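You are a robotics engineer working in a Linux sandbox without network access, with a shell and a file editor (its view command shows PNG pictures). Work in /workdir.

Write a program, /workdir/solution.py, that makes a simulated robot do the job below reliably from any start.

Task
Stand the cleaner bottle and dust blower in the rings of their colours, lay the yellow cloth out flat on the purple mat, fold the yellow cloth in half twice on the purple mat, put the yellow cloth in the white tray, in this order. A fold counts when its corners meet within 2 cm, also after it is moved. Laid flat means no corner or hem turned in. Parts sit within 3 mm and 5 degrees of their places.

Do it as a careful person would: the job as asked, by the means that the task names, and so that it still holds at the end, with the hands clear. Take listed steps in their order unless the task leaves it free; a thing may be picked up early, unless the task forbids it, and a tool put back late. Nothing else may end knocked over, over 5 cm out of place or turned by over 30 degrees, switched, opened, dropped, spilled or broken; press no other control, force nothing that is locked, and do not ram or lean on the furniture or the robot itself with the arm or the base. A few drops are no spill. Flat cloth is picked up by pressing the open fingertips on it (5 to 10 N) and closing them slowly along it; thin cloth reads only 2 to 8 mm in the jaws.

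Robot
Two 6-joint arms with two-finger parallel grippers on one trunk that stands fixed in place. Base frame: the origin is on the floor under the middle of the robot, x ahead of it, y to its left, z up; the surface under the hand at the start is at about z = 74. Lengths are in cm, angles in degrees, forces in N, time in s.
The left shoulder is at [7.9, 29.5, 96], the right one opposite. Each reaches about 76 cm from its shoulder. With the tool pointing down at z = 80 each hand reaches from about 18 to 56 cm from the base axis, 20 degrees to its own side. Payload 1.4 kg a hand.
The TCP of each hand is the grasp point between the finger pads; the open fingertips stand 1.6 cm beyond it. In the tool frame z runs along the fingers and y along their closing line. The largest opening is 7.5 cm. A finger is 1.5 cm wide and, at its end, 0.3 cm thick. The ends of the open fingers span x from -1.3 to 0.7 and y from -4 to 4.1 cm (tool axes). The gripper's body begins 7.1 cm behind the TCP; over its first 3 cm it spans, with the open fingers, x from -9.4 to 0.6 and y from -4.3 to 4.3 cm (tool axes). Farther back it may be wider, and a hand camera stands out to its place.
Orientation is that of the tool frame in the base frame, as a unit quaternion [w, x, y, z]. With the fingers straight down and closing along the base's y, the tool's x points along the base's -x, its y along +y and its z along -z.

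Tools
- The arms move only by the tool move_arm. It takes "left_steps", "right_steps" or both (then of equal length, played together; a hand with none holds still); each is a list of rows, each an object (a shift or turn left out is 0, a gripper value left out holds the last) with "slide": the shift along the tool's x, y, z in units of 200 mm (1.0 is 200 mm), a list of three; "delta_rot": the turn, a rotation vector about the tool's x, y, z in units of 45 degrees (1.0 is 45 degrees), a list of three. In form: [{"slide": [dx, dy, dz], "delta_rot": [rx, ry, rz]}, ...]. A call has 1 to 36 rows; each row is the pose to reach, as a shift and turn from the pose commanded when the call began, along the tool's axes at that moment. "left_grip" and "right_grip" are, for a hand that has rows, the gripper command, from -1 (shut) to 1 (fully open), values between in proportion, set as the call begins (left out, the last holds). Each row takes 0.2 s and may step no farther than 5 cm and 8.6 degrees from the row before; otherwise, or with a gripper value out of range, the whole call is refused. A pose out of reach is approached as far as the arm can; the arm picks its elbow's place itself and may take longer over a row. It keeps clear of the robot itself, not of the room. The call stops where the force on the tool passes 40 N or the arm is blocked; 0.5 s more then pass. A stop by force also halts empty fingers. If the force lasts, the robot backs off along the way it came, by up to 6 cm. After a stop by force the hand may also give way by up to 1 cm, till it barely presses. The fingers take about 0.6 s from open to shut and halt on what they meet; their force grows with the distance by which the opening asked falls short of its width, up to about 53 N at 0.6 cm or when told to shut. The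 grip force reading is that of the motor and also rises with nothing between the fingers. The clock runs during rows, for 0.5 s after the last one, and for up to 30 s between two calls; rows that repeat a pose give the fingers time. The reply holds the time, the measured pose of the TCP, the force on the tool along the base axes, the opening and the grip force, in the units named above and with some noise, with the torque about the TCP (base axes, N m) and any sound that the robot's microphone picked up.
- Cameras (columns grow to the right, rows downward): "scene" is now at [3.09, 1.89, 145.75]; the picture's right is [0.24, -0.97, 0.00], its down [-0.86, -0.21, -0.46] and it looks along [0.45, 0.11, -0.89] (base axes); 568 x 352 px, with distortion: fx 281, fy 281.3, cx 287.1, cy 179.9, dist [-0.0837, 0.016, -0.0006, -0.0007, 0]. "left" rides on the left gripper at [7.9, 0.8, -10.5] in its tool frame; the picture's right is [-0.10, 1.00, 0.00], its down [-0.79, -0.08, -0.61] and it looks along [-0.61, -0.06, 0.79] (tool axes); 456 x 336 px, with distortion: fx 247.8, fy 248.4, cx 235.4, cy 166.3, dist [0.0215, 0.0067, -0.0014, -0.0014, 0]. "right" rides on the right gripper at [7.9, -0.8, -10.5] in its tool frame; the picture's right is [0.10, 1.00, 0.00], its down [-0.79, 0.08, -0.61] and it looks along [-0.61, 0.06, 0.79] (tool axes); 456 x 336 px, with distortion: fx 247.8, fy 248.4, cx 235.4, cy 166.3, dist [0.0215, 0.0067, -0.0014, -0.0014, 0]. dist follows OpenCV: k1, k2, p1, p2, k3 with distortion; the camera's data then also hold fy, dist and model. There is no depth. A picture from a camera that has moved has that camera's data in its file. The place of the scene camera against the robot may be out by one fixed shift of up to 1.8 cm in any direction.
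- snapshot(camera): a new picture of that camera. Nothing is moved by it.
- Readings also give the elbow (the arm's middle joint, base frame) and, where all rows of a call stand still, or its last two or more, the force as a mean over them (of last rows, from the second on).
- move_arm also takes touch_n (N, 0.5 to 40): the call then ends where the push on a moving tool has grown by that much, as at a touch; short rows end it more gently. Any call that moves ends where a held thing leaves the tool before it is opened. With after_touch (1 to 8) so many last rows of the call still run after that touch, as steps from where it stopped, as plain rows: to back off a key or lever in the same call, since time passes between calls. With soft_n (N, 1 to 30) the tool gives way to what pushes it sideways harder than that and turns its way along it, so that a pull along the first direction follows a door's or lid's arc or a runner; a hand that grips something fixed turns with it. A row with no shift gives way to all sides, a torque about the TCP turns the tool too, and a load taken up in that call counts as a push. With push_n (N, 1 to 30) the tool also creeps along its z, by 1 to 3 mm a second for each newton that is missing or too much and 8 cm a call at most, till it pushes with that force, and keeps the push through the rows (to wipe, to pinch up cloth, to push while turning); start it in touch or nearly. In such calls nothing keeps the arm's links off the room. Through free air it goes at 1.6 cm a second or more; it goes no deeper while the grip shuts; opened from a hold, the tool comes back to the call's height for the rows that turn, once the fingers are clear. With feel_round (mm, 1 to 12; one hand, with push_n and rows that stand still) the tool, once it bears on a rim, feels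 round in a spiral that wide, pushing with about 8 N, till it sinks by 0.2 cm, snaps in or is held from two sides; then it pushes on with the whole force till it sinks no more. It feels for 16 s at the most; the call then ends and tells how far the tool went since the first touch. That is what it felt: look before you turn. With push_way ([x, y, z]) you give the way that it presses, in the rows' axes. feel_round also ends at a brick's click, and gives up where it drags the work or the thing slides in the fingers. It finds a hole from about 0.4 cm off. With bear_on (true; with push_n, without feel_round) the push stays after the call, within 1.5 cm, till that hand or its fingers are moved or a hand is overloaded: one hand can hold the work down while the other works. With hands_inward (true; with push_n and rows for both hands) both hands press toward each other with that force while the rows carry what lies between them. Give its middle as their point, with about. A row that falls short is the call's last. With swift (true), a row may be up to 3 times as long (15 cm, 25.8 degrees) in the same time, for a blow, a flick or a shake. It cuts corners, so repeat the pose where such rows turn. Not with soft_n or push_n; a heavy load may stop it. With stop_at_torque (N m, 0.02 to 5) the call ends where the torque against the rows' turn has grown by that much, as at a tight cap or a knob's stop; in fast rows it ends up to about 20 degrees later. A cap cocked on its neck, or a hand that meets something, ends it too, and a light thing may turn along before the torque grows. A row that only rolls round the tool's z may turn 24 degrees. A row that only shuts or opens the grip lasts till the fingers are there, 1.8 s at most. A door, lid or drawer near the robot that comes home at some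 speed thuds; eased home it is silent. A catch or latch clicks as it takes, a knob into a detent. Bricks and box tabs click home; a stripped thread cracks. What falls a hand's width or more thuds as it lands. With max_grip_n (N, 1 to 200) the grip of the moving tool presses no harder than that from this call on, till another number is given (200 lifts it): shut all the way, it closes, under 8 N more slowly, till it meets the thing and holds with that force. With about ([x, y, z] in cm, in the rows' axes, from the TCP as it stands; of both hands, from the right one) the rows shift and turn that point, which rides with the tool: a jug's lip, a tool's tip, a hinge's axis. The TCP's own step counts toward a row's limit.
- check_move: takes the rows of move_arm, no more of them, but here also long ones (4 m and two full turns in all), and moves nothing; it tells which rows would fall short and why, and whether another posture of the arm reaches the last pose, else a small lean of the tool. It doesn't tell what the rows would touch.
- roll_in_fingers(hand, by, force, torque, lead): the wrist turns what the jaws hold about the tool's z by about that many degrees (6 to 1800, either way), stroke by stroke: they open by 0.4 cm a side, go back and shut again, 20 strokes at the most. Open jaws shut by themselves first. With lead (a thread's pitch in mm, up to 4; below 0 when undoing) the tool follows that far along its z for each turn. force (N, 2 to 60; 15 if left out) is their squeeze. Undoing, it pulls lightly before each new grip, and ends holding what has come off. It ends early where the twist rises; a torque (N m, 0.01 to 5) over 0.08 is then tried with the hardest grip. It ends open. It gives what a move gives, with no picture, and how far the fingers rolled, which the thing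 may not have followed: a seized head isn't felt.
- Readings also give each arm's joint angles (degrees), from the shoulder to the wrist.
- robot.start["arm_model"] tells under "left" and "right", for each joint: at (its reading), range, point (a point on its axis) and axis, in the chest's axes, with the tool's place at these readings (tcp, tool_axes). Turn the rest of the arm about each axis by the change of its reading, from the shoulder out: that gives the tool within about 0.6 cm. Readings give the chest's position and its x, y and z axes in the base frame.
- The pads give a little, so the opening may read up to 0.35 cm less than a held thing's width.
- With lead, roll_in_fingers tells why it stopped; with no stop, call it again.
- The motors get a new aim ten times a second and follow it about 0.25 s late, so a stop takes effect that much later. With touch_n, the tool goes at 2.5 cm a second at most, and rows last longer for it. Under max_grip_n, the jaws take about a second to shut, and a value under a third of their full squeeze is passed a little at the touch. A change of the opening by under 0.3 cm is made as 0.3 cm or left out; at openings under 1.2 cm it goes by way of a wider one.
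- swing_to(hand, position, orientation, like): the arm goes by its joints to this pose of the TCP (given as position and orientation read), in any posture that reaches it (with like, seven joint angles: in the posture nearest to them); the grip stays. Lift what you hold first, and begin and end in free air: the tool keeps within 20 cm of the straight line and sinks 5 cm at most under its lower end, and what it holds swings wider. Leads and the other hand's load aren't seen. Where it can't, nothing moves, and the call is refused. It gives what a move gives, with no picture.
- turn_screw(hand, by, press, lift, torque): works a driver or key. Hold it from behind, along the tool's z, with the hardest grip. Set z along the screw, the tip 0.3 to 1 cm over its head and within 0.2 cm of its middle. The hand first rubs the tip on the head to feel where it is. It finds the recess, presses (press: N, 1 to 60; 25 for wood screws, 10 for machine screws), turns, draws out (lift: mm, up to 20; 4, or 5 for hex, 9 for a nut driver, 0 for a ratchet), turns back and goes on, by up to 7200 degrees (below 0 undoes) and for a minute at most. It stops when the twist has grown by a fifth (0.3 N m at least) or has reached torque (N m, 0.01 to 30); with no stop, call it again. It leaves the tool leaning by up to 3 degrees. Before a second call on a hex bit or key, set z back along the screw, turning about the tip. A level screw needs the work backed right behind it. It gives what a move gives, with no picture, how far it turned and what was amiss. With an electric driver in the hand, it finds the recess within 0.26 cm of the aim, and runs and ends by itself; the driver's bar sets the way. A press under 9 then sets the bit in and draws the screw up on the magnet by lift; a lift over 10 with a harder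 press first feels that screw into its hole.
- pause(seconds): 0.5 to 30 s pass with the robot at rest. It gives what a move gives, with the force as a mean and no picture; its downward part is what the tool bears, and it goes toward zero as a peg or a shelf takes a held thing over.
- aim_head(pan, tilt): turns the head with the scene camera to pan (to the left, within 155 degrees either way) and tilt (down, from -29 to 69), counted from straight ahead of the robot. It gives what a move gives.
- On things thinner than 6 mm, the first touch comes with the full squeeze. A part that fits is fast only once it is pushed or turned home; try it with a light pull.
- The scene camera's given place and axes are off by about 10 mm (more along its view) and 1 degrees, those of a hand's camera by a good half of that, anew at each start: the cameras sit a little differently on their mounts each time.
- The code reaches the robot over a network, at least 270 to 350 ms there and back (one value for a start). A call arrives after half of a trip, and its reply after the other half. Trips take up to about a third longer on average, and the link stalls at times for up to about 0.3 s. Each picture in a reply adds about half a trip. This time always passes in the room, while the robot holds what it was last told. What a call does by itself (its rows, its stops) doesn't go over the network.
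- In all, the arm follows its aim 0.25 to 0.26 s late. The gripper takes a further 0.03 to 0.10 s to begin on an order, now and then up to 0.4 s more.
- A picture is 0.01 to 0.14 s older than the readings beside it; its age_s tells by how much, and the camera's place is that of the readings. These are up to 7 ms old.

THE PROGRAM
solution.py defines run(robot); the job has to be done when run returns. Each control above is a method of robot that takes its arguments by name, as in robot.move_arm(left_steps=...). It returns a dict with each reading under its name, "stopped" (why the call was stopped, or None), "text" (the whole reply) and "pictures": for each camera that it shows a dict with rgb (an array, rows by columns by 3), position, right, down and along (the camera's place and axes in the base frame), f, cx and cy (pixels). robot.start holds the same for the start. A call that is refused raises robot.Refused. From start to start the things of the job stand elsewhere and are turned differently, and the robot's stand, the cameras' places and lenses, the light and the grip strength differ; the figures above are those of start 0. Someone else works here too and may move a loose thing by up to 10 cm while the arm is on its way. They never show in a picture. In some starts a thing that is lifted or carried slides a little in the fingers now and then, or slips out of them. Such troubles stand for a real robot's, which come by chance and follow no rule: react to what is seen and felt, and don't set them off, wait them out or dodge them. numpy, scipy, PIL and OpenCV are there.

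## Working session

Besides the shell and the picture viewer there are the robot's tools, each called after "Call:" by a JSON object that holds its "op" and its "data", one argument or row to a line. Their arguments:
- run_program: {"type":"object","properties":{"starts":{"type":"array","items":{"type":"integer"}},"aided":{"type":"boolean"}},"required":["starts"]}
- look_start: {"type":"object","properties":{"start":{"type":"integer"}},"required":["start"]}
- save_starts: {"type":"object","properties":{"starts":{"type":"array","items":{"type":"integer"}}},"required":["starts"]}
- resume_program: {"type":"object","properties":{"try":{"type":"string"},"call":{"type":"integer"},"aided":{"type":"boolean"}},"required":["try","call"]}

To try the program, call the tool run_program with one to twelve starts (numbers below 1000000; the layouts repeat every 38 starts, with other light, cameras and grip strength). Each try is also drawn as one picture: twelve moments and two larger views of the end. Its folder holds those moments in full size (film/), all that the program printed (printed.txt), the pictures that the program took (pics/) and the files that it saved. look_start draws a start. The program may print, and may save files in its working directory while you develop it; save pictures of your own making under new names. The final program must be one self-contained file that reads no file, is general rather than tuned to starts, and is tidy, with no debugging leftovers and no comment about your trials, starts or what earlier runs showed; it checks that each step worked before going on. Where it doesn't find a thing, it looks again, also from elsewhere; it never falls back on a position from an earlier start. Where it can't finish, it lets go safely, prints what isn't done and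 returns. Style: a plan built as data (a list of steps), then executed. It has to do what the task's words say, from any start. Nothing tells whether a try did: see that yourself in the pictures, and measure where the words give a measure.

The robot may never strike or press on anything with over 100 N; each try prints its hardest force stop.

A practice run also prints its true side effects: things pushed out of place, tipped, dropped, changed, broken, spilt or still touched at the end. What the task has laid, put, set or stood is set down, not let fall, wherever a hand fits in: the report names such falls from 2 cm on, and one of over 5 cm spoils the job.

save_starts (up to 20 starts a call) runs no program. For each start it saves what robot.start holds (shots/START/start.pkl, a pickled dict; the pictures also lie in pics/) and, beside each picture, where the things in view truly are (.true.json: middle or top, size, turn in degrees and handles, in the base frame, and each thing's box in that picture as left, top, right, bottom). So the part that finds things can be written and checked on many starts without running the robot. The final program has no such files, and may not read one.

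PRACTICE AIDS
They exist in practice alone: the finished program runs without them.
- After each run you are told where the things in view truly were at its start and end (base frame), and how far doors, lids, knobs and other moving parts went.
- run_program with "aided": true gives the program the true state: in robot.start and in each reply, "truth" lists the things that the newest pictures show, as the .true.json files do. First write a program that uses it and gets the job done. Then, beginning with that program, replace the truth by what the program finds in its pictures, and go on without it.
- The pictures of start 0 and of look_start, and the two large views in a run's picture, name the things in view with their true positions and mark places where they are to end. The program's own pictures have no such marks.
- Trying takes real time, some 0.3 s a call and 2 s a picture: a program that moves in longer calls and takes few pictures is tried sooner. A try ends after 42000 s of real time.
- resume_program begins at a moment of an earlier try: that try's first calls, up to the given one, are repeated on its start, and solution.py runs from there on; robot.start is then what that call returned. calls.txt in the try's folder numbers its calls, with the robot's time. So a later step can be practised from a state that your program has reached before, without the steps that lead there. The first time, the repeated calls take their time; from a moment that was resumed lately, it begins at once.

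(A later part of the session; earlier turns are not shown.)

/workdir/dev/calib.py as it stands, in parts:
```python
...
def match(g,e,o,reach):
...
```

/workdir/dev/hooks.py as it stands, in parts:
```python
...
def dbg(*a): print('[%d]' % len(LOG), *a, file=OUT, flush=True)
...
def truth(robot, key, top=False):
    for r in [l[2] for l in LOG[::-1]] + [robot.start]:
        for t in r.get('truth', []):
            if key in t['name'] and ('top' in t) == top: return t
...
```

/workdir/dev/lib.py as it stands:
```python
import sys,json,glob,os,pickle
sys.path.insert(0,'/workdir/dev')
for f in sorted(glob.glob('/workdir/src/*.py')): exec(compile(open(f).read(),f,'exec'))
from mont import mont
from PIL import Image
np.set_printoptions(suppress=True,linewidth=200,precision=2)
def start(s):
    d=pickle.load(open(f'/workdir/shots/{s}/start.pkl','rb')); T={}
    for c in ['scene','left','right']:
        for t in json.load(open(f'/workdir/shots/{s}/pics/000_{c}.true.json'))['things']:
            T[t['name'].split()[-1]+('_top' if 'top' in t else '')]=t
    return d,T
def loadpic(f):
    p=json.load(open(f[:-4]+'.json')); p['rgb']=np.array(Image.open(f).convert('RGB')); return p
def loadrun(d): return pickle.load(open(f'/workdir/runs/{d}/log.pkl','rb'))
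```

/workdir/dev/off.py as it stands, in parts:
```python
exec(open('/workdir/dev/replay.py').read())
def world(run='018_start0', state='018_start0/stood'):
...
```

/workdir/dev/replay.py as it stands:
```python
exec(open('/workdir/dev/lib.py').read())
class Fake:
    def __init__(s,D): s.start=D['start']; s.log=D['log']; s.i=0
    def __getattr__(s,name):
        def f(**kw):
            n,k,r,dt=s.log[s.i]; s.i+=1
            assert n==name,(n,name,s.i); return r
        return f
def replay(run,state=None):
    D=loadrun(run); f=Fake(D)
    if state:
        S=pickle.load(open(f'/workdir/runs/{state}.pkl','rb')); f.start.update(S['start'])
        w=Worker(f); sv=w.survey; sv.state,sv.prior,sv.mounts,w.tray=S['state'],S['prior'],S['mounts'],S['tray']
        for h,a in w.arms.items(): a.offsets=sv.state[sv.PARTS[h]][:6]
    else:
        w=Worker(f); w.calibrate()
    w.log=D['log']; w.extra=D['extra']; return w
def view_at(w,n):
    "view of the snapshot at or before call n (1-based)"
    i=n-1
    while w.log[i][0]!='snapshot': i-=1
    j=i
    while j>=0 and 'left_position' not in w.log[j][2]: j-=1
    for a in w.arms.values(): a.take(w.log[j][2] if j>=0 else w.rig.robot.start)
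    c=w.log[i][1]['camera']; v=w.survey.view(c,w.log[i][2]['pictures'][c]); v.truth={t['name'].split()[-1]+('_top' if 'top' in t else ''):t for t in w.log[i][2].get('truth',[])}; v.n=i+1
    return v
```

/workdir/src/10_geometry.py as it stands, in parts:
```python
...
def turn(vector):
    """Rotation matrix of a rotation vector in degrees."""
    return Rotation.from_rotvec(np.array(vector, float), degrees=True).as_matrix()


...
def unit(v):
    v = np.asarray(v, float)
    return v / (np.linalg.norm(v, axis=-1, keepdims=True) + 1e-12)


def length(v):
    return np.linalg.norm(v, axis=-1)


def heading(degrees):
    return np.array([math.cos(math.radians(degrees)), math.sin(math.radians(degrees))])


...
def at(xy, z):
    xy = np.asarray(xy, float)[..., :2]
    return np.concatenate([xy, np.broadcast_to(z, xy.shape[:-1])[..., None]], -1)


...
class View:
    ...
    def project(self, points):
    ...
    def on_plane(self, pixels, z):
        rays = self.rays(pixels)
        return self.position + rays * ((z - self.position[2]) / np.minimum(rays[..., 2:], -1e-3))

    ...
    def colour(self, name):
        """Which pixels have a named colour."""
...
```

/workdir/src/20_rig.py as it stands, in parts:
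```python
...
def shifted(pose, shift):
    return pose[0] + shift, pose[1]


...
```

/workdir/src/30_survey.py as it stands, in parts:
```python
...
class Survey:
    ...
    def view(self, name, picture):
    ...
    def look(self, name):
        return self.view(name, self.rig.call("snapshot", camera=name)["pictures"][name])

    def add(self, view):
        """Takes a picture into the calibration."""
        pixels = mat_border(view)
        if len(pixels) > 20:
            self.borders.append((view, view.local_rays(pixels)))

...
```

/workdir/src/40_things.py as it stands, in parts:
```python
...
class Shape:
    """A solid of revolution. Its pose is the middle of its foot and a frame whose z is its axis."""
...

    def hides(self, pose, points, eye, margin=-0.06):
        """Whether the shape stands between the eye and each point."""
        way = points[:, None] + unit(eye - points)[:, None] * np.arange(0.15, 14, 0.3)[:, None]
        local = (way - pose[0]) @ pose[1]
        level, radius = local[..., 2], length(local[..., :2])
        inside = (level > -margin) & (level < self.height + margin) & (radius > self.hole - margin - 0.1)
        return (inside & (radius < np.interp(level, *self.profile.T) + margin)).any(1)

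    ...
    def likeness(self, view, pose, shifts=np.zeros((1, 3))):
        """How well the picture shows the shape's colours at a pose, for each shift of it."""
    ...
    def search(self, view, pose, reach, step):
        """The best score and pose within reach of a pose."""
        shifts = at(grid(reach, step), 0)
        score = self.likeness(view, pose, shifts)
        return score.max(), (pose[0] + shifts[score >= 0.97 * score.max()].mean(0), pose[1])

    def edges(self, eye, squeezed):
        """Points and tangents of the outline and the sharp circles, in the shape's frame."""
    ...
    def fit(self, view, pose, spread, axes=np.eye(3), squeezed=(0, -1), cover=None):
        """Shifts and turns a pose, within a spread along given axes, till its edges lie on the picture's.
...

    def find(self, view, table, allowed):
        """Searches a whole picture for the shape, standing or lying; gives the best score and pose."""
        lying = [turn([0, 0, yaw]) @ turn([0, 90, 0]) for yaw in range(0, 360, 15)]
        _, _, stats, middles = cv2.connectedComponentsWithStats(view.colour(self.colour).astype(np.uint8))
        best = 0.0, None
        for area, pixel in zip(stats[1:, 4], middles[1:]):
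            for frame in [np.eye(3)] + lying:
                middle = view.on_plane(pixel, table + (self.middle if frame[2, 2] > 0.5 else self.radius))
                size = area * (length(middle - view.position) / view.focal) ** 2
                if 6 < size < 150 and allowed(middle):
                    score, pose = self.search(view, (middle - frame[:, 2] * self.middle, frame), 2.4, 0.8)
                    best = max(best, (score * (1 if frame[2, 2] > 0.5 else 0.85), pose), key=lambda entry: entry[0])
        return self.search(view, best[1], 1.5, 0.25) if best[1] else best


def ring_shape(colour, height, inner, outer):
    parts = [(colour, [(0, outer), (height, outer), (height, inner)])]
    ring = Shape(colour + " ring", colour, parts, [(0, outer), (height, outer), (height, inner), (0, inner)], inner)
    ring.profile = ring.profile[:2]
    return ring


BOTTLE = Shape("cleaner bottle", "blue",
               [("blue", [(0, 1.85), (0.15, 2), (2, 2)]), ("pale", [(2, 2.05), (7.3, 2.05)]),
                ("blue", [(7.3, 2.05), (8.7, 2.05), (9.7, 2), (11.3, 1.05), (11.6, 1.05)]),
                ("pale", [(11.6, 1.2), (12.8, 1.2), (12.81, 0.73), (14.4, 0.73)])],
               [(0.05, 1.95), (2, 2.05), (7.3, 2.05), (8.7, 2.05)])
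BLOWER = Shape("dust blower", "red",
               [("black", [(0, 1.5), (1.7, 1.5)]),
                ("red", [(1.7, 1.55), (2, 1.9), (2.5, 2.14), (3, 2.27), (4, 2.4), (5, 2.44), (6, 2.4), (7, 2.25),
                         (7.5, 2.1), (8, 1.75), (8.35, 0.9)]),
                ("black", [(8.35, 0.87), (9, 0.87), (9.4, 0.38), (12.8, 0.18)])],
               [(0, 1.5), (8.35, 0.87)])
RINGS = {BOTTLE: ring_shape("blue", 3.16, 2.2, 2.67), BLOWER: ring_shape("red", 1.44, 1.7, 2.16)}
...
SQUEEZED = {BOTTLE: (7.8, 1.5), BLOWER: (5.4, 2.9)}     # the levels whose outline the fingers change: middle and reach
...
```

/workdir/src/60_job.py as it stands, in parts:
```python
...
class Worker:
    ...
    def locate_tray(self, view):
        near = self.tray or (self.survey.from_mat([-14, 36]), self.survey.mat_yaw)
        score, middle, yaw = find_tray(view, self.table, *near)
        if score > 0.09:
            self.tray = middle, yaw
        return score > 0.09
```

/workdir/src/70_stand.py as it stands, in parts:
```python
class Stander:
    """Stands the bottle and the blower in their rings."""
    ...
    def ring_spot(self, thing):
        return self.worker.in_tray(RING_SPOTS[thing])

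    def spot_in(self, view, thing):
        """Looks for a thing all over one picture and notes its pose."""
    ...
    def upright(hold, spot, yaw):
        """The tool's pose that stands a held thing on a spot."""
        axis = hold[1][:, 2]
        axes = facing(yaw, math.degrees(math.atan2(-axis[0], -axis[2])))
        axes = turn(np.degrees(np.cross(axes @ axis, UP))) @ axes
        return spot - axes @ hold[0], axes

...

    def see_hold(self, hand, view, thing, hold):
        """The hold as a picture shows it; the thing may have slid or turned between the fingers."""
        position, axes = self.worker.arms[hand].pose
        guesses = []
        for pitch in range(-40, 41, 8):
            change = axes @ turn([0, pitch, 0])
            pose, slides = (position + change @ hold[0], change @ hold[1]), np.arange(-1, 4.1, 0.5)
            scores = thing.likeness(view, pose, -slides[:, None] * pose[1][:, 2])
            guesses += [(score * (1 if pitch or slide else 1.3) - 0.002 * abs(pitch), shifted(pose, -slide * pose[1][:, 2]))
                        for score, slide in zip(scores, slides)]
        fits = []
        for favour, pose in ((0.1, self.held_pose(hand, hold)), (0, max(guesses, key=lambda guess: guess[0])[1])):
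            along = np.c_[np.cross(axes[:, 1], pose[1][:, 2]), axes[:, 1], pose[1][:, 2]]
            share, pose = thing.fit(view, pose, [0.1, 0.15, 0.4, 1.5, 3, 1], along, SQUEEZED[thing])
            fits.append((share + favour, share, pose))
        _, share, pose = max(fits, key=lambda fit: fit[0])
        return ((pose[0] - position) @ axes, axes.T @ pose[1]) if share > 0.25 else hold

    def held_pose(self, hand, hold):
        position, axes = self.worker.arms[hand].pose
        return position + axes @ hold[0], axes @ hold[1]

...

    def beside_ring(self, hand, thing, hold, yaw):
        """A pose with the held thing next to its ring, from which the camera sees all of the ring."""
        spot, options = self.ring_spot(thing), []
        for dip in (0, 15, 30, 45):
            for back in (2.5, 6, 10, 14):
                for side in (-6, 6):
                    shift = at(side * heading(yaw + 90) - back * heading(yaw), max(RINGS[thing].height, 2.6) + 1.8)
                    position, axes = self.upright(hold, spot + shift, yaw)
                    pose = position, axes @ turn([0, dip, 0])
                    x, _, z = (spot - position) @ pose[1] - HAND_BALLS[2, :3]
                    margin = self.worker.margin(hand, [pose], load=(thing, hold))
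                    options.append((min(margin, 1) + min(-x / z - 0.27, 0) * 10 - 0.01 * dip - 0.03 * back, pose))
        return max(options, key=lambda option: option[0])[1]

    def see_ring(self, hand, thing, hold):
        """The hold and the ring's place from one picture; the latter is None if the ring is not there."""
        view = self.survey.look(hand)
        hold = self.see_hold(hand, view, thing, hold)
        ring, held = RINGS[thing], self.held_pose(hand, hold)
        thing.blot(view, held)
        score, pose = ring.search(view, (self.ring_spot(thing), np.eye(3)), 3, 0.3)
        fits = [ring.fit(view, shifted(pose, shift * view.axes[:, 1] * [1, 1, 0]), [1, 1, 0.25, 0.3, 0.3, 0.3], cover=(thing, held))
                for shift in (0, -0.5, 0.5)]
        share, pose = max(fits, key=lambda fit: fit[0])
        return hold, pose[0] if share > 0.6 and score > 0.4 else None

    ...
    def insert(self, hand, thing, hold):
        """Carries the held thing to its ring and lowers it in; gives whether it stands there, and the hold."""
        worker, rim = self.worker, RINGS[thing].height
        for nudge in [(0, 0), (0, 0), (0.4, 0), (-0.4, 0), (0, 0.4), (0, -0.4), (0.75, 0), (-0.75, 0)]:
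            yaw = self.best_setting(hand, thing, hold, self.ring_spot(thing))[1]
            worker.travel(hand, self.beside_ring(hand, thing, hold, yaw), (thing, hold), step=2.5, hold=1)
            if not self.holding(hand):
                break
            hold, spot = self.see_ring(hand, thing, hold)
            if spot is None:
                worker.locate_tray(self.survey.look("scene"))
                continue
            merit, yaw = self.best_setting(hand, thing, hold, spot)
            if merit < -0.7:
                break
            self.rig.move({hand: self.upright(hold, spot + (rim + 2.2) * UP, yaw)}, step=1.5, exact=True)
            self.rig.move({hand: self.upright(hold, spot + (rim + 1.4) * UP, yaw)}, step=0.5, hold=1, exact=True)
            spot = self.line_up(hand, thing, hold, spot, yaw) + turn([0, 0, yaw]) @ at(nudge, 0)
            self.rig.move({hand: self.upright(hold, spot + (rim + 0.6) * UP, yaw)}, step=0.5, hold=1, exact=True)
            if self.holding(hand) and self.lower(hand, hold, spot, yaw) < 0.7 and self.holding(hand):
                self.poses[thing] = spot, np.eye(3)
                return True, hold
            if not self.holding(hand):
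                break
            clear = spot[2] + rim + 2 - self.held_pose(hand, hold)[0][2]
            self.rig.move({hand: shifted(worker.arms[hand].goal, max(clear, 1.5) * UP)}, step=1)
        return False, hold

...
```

View /workdir/view/a.png

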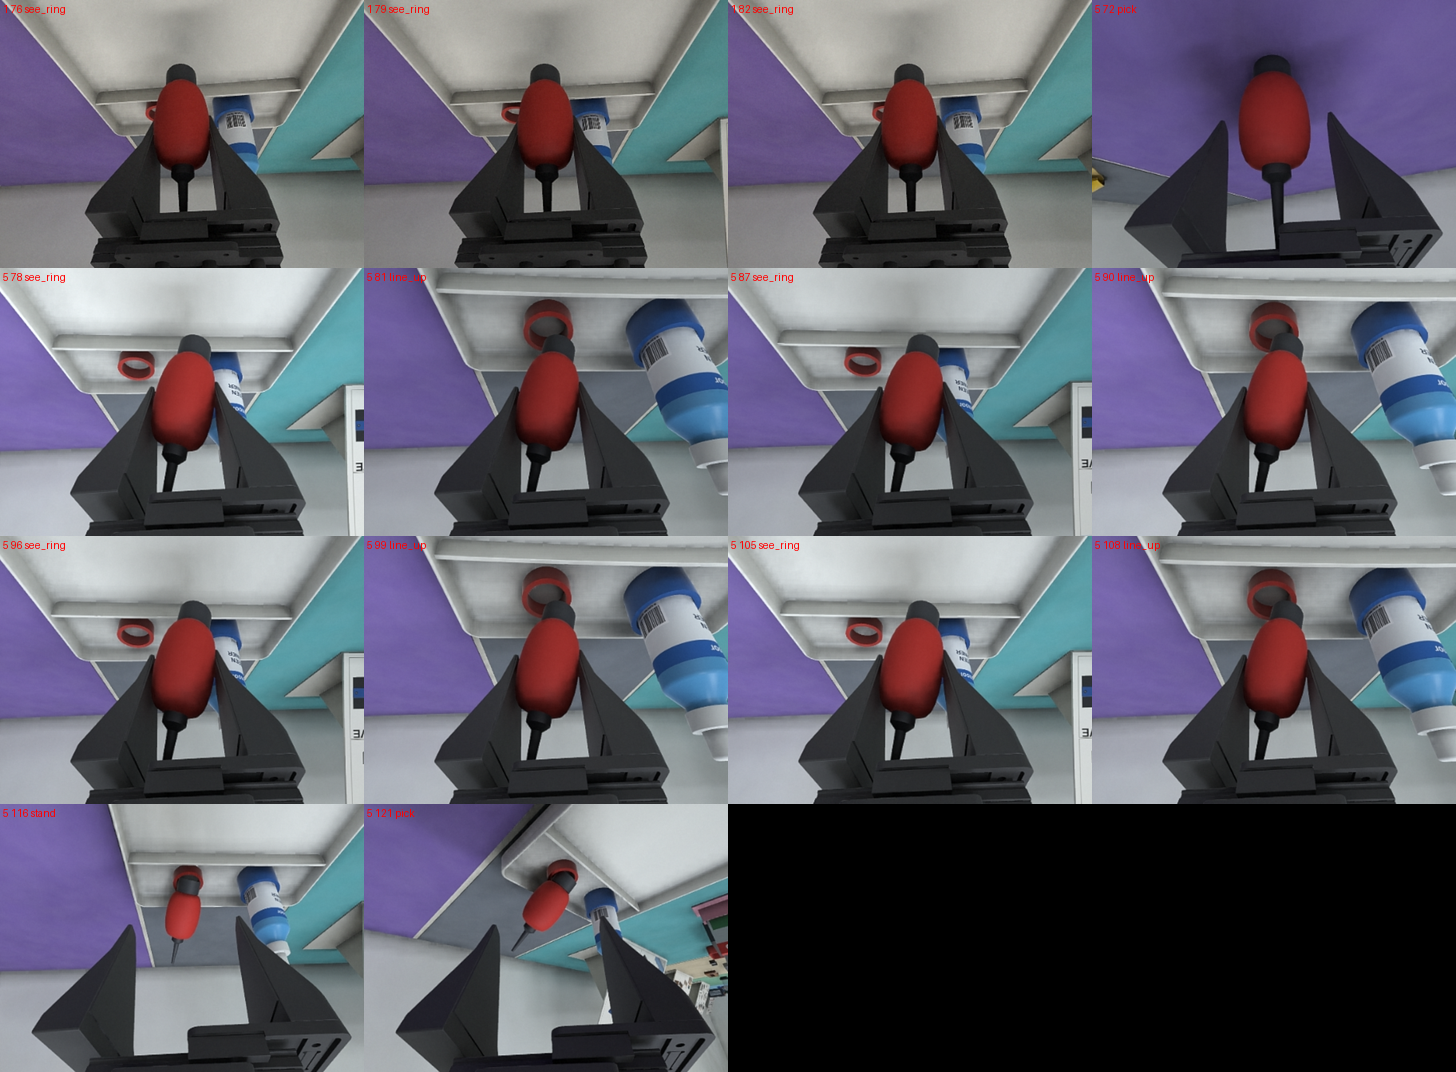

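```bash
cd /workdir && python - <<'E'
exec(open('/workdir/dev/replay.py').read())
w=replay('018_start5')
for n in (72,78,81,87,108,116,118,121,126,131,133):
    v=view_at(w,n); print(n,v.name,w.arms['left'].gap,v.truth.get('blower'))
E
grep -i -E "slid|slip|moved|side" runs/018_start5/*.txt | head
```

```text
72 left 7.46 {'name': 'red dust blower', 'centre': [52.3, 8.8, 80.4], 'size': [4.9, 4.8, 12.8], 'yaw': -170.0, 'tilt': 0, 'foot_top_z': [74.0, 86.8]}
78 left 4.29 {'name': 'red dust blower', 'centre': [51.1, 41.8, 85.7], 'size': [4.9, 4.8, 12.8], 'yaw': -143.0, 'tilt': 13, 'foot_top_z': [78.7, 92.7]}
81 left 4.29 {'name': 'red dust blower', 'centre': [58.3, 36.4, 83.8], 'size': [4.9, 4.8, 12.8], 'yaw': -143.0, 'tilt': 13, 'foot_top_z': [76.9, 90.8]}
87 left 4.29 {'name': 'red dust blower', 'centre': [51.3, 41.9, 86.0], 'size': [4.9, 4.8, 12.8], 'yaw': -143.0, 'tilt': 14, 'foot_top_z': [79.0, 93.0]}
108 left 4.26 {'name': 'red dust blower', 'centre': [58.0, 36.7, 83.8], 'size': [4.9, 4.8, 12.8], 'yaw': -141.0, 'tilt': 14, 'foot_top_z': [76.8, 90.8]}
116 left 7.49 {'name': 'red dust blower', 'centre': [62.0, 35.8, 80.1], 'size': [4.9, 4.8, 12.8], 'yaw': -139.0, 'tilt': 49, 'foot_top_z': [73.3, 86.9]}
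118 scene 7.49 {'name': 'red dust blower', 'centre': [62.0, 35.8, 80.1], 'size': [4.9, 4.8, 12.8], 'yaw': -139.0, 'tilt': 49, 'foot_top_z': [73.3, 86.9]}
121 left 7.49 {'name': 'red dust blower', 'centre': [62.0, 35.8, 80.1], 'size': [4.9, 4.8, 12.8], 'yaw': -139.0, 'tilt': 49, 'foot_top_z': [73.3, 86.9]}
126 left 7.49 {'name': 'red dust blower', 'centre': [62.0, 35.8, 80.1], 'size': [4.9, 4.8, 12.8], 'yaw': -139.0, 'tilt': 49, 'foot_top_z': [73.3, 86.9]}
131 left 7.49 {'name': 'red dust blower', 'centre': [62.0, 35.8, 80.1], 'size': [4.9, 4.8, 12.8], 'yaw': -139.0, 'tilt': 49, 'foot_top_z': [73.3, 86.9]}
133 left 7.49 {'name': 'red dust blower', 'centre': [62.0, 35.8, 80.1], 'size': [4.9, 4.8, 12.8], 'yaw': -139.0, 'tilt': 49, 'foot_top_z': [73.3, 86.9]}
```

```bash
cd /workdir && python - <<'E'
import re
p='src/70_stand.py'; s=open(p).read()
old=s[s.index("    def see_hold("):s.index("    def held_pose(")]
new='''    def see_hold(self, hand, view, thing, hold):
        """The hold as a picture shows it; the thing may have slid or turned between the fingers."""
        position, axes = self.worker.arms[hand].pose
        guesses = []
        for pitch in range(-40, 41, 8):
            for roll in (0, -8, 8, -16, 16):
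                change = axes @ turn([roll, pitch, 0])
                pose, slides = (position + change @ hold[0], change @ hold[1]), np.arange(-1, 4.1, 0.5)
                scores = thing.likeness(view, pose, -slides[:, None] * pose[1][:, 2])
                guesses += [(score - 0.002 * abs(pitch) - 0.01 * abs(slide), shifted(pose, -slide * pose[1][:, 2]))
                            for score, slide in zip(scores, slides)]
        guesses.sort(key=lambda guess: -guess[0])
        fits = []
        for favour, tilt, pose in [(0.1, 1.5, self.held_pose(hand, hold))] + [(0, 5, pose) for _, pose in guesses[:3]]:
            along = np.c_[np.cross(axes[:, 1], pose[1][:, 2]), axes[:, 1], pose[1][:, 2]]
            share, pose = thing.fit(view, pose, [0.1, 0.15, 0.4, tilt, 3, 1], along, SQUEEZED[thing])
            fits.append((share + favour, share, pose))
        _, share, pose = max(fits, key=lambda fit: fit[0])
        return ((pose[0] - position) @ axes, axes.T @ pose[1]) if share > 0.25 else hold

'''
open(p,'w').write(s.replace(old,new))
E
python - <<'E'
exec(open('/workdir/dev/replay.py').read())
import time
w=replay('018_start5'); st=Stander(w)
def fr(z):
    z=unit(z); x=unit(np.cross([0,1,0],z)); return np.c_[x,np.cross(z,x),z]
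hold=(np.array([1.92,0,5.17]),fr([-.38,.01,-.93]))
old=Shape.fit
def f(self,*a,**k):
    r=old(self,*a,**k); print('   fit %.2f'%r[0], r[1][1][:,2], r[1][0]+r[1][1][:,2]*6.4); return r
Shape.fit=f
for n in (78,81,87,96,105):
    v=view_at(w,n); t=time.time(); h=st.see_hold('left',v,BLOWER,hold); p=st.held_pose('left',h)
    print(n,h[0],h[1][:,2],'tilt %.0f'%math.degrees(math.acos(p[1][2,2])),p[0]+p[1][:,2]*6.4,v.truth['blower']['centre'],'%.1fs'%(time.time()-t))
E
```

```text
   fit 0.14 [-0.01 -0.    1.  ] [51.01 42.17 85.66]
   fit 0.27 [-0.21 -0.17  0.96] [50.91 42.07 85.04]
   fit 0.36 [-0.1  -0.16  0.98] [50.91 42.03 85.45]
   fit 0.23 [-0.23 -0.16  0.96] [50.77 41.98 85.57]
78 [1.3  0.81 5.48] [-0.26 -0.13 -0.96] tilt 11 [50.91 42.03 85.45] [51.1, 41.8, 85.7] 0.1s
   fit 0.14 [0.01 0.01 1.  ] [58.16 36.94 83.75]
   fit 0.39 [-0.09 -0.15  0.98] [58.05 36.74 83.6 ]
   fit 0.30 [-0.23 -0.18  0.96] [57.94 36.65 83.63]
   fit 0.24 [-0.24 -0.19  0.95] [58.07 36.73 83.15]
81 [1.35 0.8  5.37] [-0.27 -0.13 -0.95] tilt 10 [58.05 36.74 83.6 ] [58.3, 36.4, 83.8] 0.1s
   fit 0.20 [-0. -0.  1.] [51.15 42.39 85.86]
   fit 0.32 [-0.1  -0.18  0.98] [51.05 42.17 85.7 ]
   fit 0.31 [-0.22 -0.19  0.96] [51.08 42.19 85.16]
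   fit 0.31 [-0.25 -0.18  0.95] [50.92 42.05 85.85]
87 [1.32 0.87 5.38] [-0.26 -0.15 -0.95] tilt 12 [51.05 42.17 85.7 ] [51.3, 41.9, 86.0] 0.1s
   fit 0.16 [-0.01 -0.    1.  ] [50.95 42.26 85.7 ]
   fit 0.23 [-0.1  -0.19  0.98] [50.84 42.09 85.51]
   fit 0.31 [-0.21 -0.19  0.96] [50.85 42.1  84.97]
   fit 0.24 [-0.08 -0.22  0.97] [50.85 41.94 85.65]
96 [0.75 0.86 6.04] [-0.14 -0.15 -0.98] tilt 17 [50.85 42.1  84.97] [51.0, 41.8, 85.7] 0.1s
   fit 0.24 [0. 0. 1.] [50.93 42.25 85.83]
   fit 0.22 [-0.1  -0.19  0.98] [50.83 42.07 85.65]
   fit 0.31 [-0.22 -0.19  0.96] [50.84 42.08 85.12]
   fit 0.27 [-0.08 -0.22  0.97] [50.84 41.94 85.8 ]
105 [1.92 0.   5.17] [-0.38  0.01 -0.93] tilt 0 [50.93 42.23 85.73] [51.0, 41.7, 85.9] 0.1s
```

```bash
cd /workdir && cat > dev/t3.py <<'E'
exec(open('/workdir/dev/replay.py').read())
def fr(z):
    z=unit(z); x=unit(np.cross([0,1,0],z)); return np.c_[x,np.cross(z,x),z]
def draw(v,thing,pose,sq,k=3):
    im=cv2.resize(v.rgb,None,fx=k,fy=k,interpolation=cv2.INTER_CUBIC)
    pts,_=thing.edges((v.position-pose[0])@pose[1],sq); sp=pose[0]+pts@pose[1].T; sp=sp[~thing.hides(pose,sp,v.position)]
    for p in (v.project(sp)+.5)*k: cv2.circle(im,(int(p[0]),int(p[1])),1,(0,255,0),-1)
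    return im[60*k:300*k,150*k:310*k]
ims=[]
for run,n,hold in (('018_start5',78,([1.92,0,5.17],[-.38,.01,-.93])),('018_start5',105,([1.92,0,5.17],[-.38,.01,-.93])),('018_start1',76,None)):
    w=replay(run); st=Stander(w)
    if hold is None:
        l=[x for x in open(f'/workdir/runs/{run}/dbg.txt') if ' pick ' in x][1]; import re; a=[float(x) for x in re.findall(r'-?\d+\.\d*',l)]; hold=a[:3],a[3:6]
    hold=(np.array(hold[0]),fr(hold[1])); v=view_at(w,n); h=st.see_hold('left',v,BLOWER,hold); p=st.held_pose('left',h)
    print(n,h[0],h[1][:,2],'tilt %.0f'%math.degrees(math.acos(p[1][2,2])),p[0]+p[1][:,2]*6.4,v.truth['blower'])
    ims.append(draw(v,BLOWER,p,SQUEEZED[BLOWER]))
Image.fromarray(np.hstack(ims)).save('/workdir/view/a.png')
E
python dev/t3.py
```

```text
78 [1.3  0.81 5.48] [-0.26 -0.13 -0.96] tilt 11 [50.91 42.03 85.45] {'name': 'red dust blower', 'centre': [51.1, 41.8, 85.7], 'size': [4.9, 4.8, 12.8], 'yaw': -143.0, 'tilt': 13, 'foot_top_z': [78.7, 92.7]}
105 [1.92 0.   5.17] [-0.38  0.01 -0.93] tilt 0 [50.93 42.23 85.73] {'name': 'red dust blower', 'centre': [51.0, 41.7, 85.9], 'size': [4.9, 4.8, 12.8], 'yaw': -141.0, 'tilt': 14, 'foot_top_z': [78.9, 92.9]}
76 [ 2.38 -0.02  5.31] [-0.39  0.   -0.92] tilt 0 [37.34 36.2  85.47] {'name': 'red dust blower', 'centre': [38.0, 36.0, 85.5], 'size': [4.9, 4.8, 12.8], 'yaw': -50.0, 'tilt': 1, 'foot_top_z': [79.1, 91.9]}
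```

View /workdir/view/a.png

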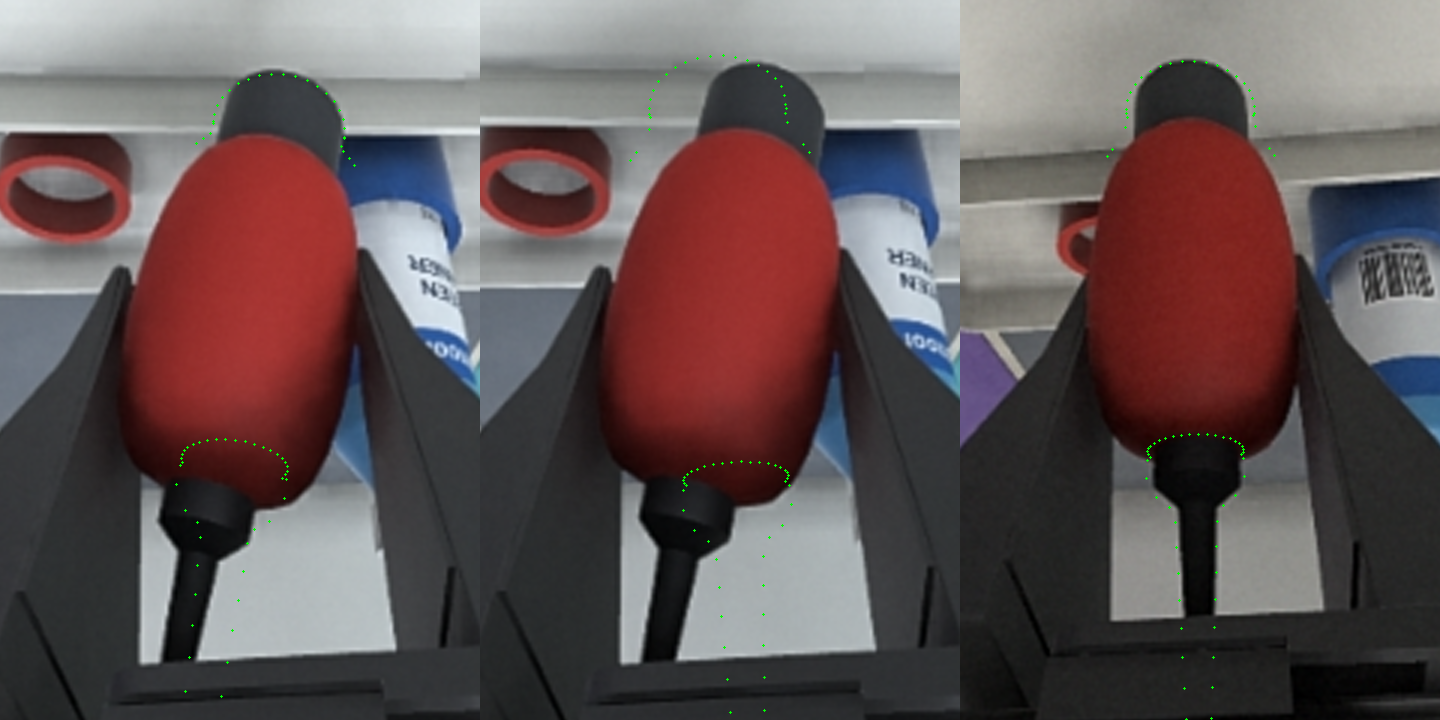

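```bash
cd /workdir && cat > dev/t4.py <<'E'
exec(open('/workdir/dev/replay.py').read())
import re
def fr(z):
    z=unit(z); x=unit(np.cross([0,1,0],z)); return np.c_[x,np.cross(z,x),z]
old=Shape.fit
def f(self,view,*a,**k):
    r=old(self,view,*a,**k); OUTS.append('%.2f/%.2f/%2.0f'%(r[0],self.likeness(view,r[1])[0],math.degrees(math.acos(min(1,r[1][1][2,2]))))); return r
for run in sorted(glob.glob('/workdir/runs/01[18]_start*')):
    run=run.split('/')[-1]
    try: w=replay(run)
    except Exception as e: print(run,'skip',e); continue
    st=Stander(w); Shape.fit=f
    picks=[(int(re.match(r'\[(\d+)',x).group(1)),[float(y) for y in re.findall(r'-?\d+\.\d*',x)]) for x in open(f'/workdir/runs/{run}/dbg.txt') if ' pick ' in x and 'None' not in x and x[0]=='[']
    tags=[n for t,n in (w.extra or []) if t=='see_ring'] if isinstance(w.extra,list) else []
    seen=set()
    for n in tags:
        k,a=[p for p in picks if p[0]<n][-1]
        if k in seen and run!='018_start5': continue
        seen.add(k)
        thing=BOTTLE if length(a[:3])>7.3 else BLOWER
        hold=(np.array(a[:3]),fr(a[3:6])); v=view_at(w,n); OUTS=[]
        h=st.see_hold(v.name,v,thing,hold); p=st.held_pose(v.name,h); t=v.truth[thing.name.split()[-1]]
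        print(run,n,thing.name[:4],OUTS,'tilt %.0f'%math.degrees(math.acos(p[1][2,2])),t['tilt'],h[0]-hold[0])
    Shape.fit=old
E
python dev/t4.py
```

```text
018_start0 54 clea ['0.67/0.42/ 2', '0.45/0.67/33', '0.27/0.56/32', '0.32/0.51/34'] tilt 2 1 [ 0.1   0.18 -0.09]
018_start0 77 dust ['0.60/0.66/ 1', '0.42/0.74/ 6', '0.31/0.80/15', '0.39/0.70/14'] tilt 1 1 [ 0.06 -0.08  0.05]
018_start1 54 clea ['0.87/0.31/ 2', '0.23/0.43/40', '0.32/0.44/40', '0.32/0.48/40'] tilt 2 1 [ 0.31 -0.07  0.24]
018_start1 76 dust ['0.45/0.72/ 0', '0.43/0.73/ 1', '0.34/0.76/ 7', '0.43/0.75/ 6'] tilt 0 1 [-0.04 -0.02 -0.  ]
018_start1 121 dust ['0.38/0.77/ 1', '0.42/0.72/ 7', '0.47/0.77/ 6', '0.47/0.77/ 2'] tilt 1 0 [0.09 0.   0.22]
018_start1 165 dust ['0.36/0.69/ 0', '0.47/0.75/ 2', '0.50/0.83/ 7', '0.43/0.73/ 6'] tilt 7 0 [-0.47 -0.15  1.1 ]
018_start1 251 dust ['0.53/0.72/ 1', '0.50/0.74/ 7', '0.30/0.71/ 6', '0.55/0.71/ 2'] tilt 1 2 [-0.07  0.09 -0.06]
018_start2 54 clea ['0.57/0.35/ 1', '0.36/0.41/ 4', '0.30/0.51/40', '0.27/0.39/ 7'] tilt 1 1 [-0.1  -0.18 -0.13]
018_start2 77 dust ['0.58/0.65/ 1', '0.37/0.84/ 6', '0.41/0.72/ 6', '0.21/0.73/31'] tilt 1 0 [0.03 0.03 0.08]
018_start3 54 clea ['0.64/0.34/ 1', '0.19/0.30/31', '0.24/0.28/32', '0.30/0.28/31'] tilt 1 1 [ 0.01 -0.07 -0.05]
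018_start3 76 dust ['0.38/0.58/ 0', '0.38/0.71/ 6', '0.21/0.69/32', '0.47/0.58/ 0'] tilt 0 1 [-0.1   0.02  0.06]
018_start5 54 clea ['0.79/0.42/ 1', '0.28/0.50/ 6', '0.21/0.55/40', '0.15/0.58/43'] tilt 1 1 [ 0.09 -0.1   0.03]
018_start5 78 dust ['0.14/0.40/ 1', '0.27/0.66/16', '0.36/0.60/11', '0.23/0.68/16'] tilt 11 13 [-0.62  0.81  0.31]
018_start5 87 dust ['0.20/0.39/ 0', '0.32/0.68/12', '0.31/0.69/17', '0.31/0.65/18'] tilt 12 14 [-0.6   0.87  0.21]
018_start5 96 dust ['0.16/0.43/ 0', '0.23/0.77/12', '0.31/0.72/17', '0.24/0.72/13'] tilt 17 14 [-1.17  0.86  0.87]
018_start5 105 dust ['0.24/0.40/ 0', '0.22/0.74/12', '0.31/0.70/17', '0.27/0.68/13'] tilt 0 14 [0. 0. 0.]
018_start7 54 clea ['0.79/0.35/ 2', '0.30/0.67/32', '0.34/0.65/32', '0.31/0.52/34'] tilt 2 2 [0.29 0.08 0.17]
018_start7 76 dust ['0.49/0.67/ 1', '0.35/0.82/ 6', '0.51/0.65/ 1', '0.49/0.70/ 7'] tilt 1 1 [-0.02 -0.06  0.01]
```

```bash
cd /workdir && python - <<'E'
p='src/70_stand.py'; s=open(p).read()
old=s[s.index("    def see_hold("):s.index("    def held_pose(")]
new='''    def see_hold(self, hand, view, thing, hold):
        """The hold as a picture shows it; the thing may have slid or turned between the fingers."""
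        position, axes = self.worker.arms[hand].pose

        def turned(roll, pitch):
            change = axes @ turn([0, pitch, 0]) @ turn([roll, 0, 0])
            return position + change @ hold[0], change @ hold[1]

        roll = max(range(-20, 21, 2), key=lambda angle: thing.likeness(view, turned(angle, 0))[0] * (1 if angle else 1.2))
        guesses, slides = [], np.arange(-1, 4.1, 0.5)
        for pitch in range(-40, 41, 8):
            pose = turned(roll, pitch)
            scores = thing.likeness(view, pose, -slides[:, None] * pose[1][:, 2])
            guesses += [(score * (1 if pitch or slide else 1.3) - 0.002 * abs(pitch), shifted(pose, -slide * pose[1][:, 2]))
                        for score, slide in zip(scores, slides)]
        fits = [(0.25, turned(roll, 0))]
        for favour, pose in ((0.1, turned(roll, 0)), (-0.05, max(guesses, key=lambda guess: guess[0])[1])):
            along = np.c_[np.cross(axes[:, 1], pose[1][:, 2]), axes[:, 1], pose[1][:, 2]]
            share, pose = thing.fit(view, pose, [0.1, 0.15, 0.4, 4 if roll else 1.5, 3, 1], along, SQUEEZED[thing])
            fits.append((share + favour, pose))
        pose = max(fits, key=lambda fit: fit[0])[1]
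        return (pose[0] - position) @ axes, axes.T @ pose[1]

'''
s=s.replace(old,new)
old=s[s.index("    def beside_ring("):s.index("    def see_ring(")]
new='''    def beside_ring(self, hand, thing, hold, yaw):
        """Poses with the held thing next to its ring, those first from which the camera sees all of the ring."""
        spot, options = self.ring_spot(thing), []
        ring = spot + at([(RINGS[thing].radius + 1) * heading(way) for way in range(0, 360, 45)], 1)
        for side in (-9, -6, 6, 9):
            for dip in (0, 15, 30, 45):
                for back in (2.5, 6, 10, 14):
                    shift = at(side * heading(yaw + 90) - back * heading(yaw), max(RINGS[thing].height, 2.6) + 1.8)
                    position, axes = self.upright(hold, spot + shift, yaw)
                    pose = position, axes @ turn([0, dip, 0])
                    eye = position + pose[1] @ self.survey.mounts[hand][0]
                    x, _, z = (spot - eye) @ pose[1]
                    hidden = thing.hides((position + pose[1] @ hold[0], pose[1] @ hold[1]), ring, eye, reach=28).mean()
                    margin = self.worker.margin(hand, [pose], load=(thing, hold))
                    options.append((min(margin, 1) + min(-x / z - 0.27, 0) * 10 - 2 * hidden -
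                                    0.01 * dip - 0.03 * back - 0.03 * abs(side), pose))
        return [pose for _, pose in sorted(options, key=lambda option: -option[0])]

'''
s=s.replace(old,new)
s=s.replace('''        worker, rim = self.worker, RINGS[thing].height
        for nudge in [''','''        worker, rim, unseen = self.worker, RINGS[thing].height, 0
        for nudge in [''')
s=s.replace("self.beside_ring(hand, thing, hold, yaw), (thing, hold)","self.beside_ring(hand, thing, hold, yaw)[unseen], (thing, hold)")
s=s.replace('''                worker.locate_tray(self.survey.look("scene"))
                continue''','''                worker.locate_tray(self.survey.look("scene"))
                unseen += 1
                continue''')
open(p,'w').write(s)
p='src/40_things.py'; s=open(p).read()
s=s.replace('''    def hides(self, pose, points, eye, margin=-0.06):
        """Whether the shape stands between the eye and each point."""
        way = points[:, None] + unit(eye - points)[:, None] * np.arange(0.15, 14, 0.3)[:, None]''','''    def hides(self, pose, points, eye, margin=-0.06, reach=14):
        """Whether the shape stands between the eye and each point."""
        way = points[:, None] + unit(eye - points)[:, None] * np.arange(0.15, reach, 0.3)[:, None]''')
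old=s[s.index("    def find(self, view, table, allowed)"):s.index("def ring_shape(")]
new='''    def find(self, view, table, allowed):
        """Searches a whole picture for the shape, standing, lying or leaning; gives the best score and pose."""
        frames = [(1.0, np.eye(3))] + [(weight, turn([0, 0, yaw]) @ turn([0, tilt, 0])) for yaw in range(0, 360, 15)
                                       for tilt, weight in ((90, 0.85), (60, 0.7), (35, 0.6))]
        _, _, stats, middles = cv2.connectedComponentsWithStats(view.colour(self.colour).astype(np.uint8))
        best = 0.0, None
        for area, pixel in zip(stats[1:, 4], middles[1:]):
            for weight, frame in frames:
                middle = view.on_plane(pixel, table + self.middle * frame[2, 2] + self.radius * length(frame[:2, 2]))
                size = area * (length(middle - view.position) / view.focal) ** 2
                if 6 < size < 150 and allowed(middle):
                    score, pose = self.search(view, (middle - frame[:, 2] * self.middle, frame), 2.4, 0.8)
                    best = max(best, (score * weight, pose), key=lambda entry: entry[0])
        return self.search(view, best[1], 1.5, 0.25) if best[1] else best


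'''
s=s.replace(old,new); open(p,'w').write(s)
E
python dev/t4.py | cut -c1-150
python - <<'E'
exec(open('/workdir/dev/replay.py').read())
import time
w=replay('018_start5'); st=Stander(w); w.locate_tray(view_at(w,42))
for n in (42,65,116,119,121,126):
    v=view_at(w,n); t=time.time(); r=st.spot_in(v,BLOWER); p=w.poses[BLOWER]; print(n,v.name,r,p[0]+6.4*p[1][:,2],p[1][:,2],v.truth['blower']['centre'],'%.1f'%(time.time()-t))
E
```

```text
018_start0 54 clea ['0.67/0.42/ 2', '0.67/0.42/ 2'] tilt 2 1 [ 0.1   0.18 -0.09]
018_start0 77 dust ['0.60/0.66/ 1', '0.60/0.66/ 1'] tilt 1 1 [ 0.06 -0.08  0.05]
018_start1 54 clea ['0.87/0.31/ 2', '0.25/0.44/39'] tilt 2 1 [ 0.31 -0.07  0.24]
018_start1 76 dust ['0.45/0.72/ 0', '0.45/0.72/ 0'] tilt 0 1 [-0.04 -0.02 -0.  ]
018_start1 121 dust ['0.38/0.77/ 1', '0.38/0.77/ 1'] tilt 1 0 [0.09 0.   0.22]
018_start1 165 dust ['0.36/0.69/ 0', '0.51/0.83/ 7'] tilt 0 0 [ 0.07 -0.01  0.29]
018_start1 251 dust ['0.53/0.72/ 1', '0.53/0.72/ 1'] tilt 1 2 [-0.07  0.09 -0.06]
018_start2 54 clea ['0.64/0.35/ 1', '0.64/0.35/ 1'] tilt 1 1 [-0.1  -0.18 -0.14]
018_start2 77 dust ['0.58/0.65/ 1', '0.58/0.65/ 1'] tilt 1 0 [0.03 0.03 0.08]
018_start3 54 clea ['0.63/0.34/ 1', '0.23/0.32/31'] tilt 1 1 [ 0.01 -0.08 -0.05]
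018_start3 76 dust ['0.38/0.58/ 0', '0.38/0.58/ 0'] tilt 0 1 [-0.1   0.02  0.06]
018_start5 54 clea ['0.82/0.42/ 1', '0.82/0.42/ 1'] tilt 1 1 [ 0.09 -0.1   0.04]
018_start5 78 dust ['0.47/0.59/13', '0.47/0.59/13'] tilt 13 13 [-0.17  1.12 -0.36]
018_start5 87 dust ['0.51/0.62/13', '0.51/0.62/13'] tilt 13 14 [-0.16  1.19 -0.35]
018_start5 96 dust ['0.46/0.63/13', '0.46/0.63/13'] tilt 13 14 [-0.07  1.15 -0.36]
018_start5 105 dust ['0.50/0.62/13', '0.50/0.62/13'] tilt 13 14 [-0.09  1.2  -0.37]
018_start7 54 clea ['0.79/0.35/ 2', '0.17/0.33/30'] tilt 2 2 [0.29 0.08 0.17]
018_start7 76 dust ['0.49/0.67/ 1', '0.49/0.67/ 1'] tilt 1 1 [-0.02 -0.06  0.01]
42 scene True [52.32  8.6  80.5 ] [ 0. -0.  1.] [52.3, 8.8, 80.4] 0.2
65 left False [52.32  8.6  80.5 ] [ 0. -0.  1.] [52.3, 8.8, 80.4] 0.0
116 left True [61.51 35.96 80.52] [-0. -0.  1.] [62.0, 35.8, 80.1] 0.2
119 scene True [61.94 35.91 79.43] [-0.75 -0.43  0.5 ] [62.0, 35.8, 80.1] 0.2
121 left True [67.35 40.69 76.57] [ 0.97  0.22 -0.  ] [62.0, 35.8, 80.1] 0.2
126 left True [67.37 40.7  76.56] [ 0.97  0.23 -0.01] [62.0, 35.8, 80.1] 0.2
```

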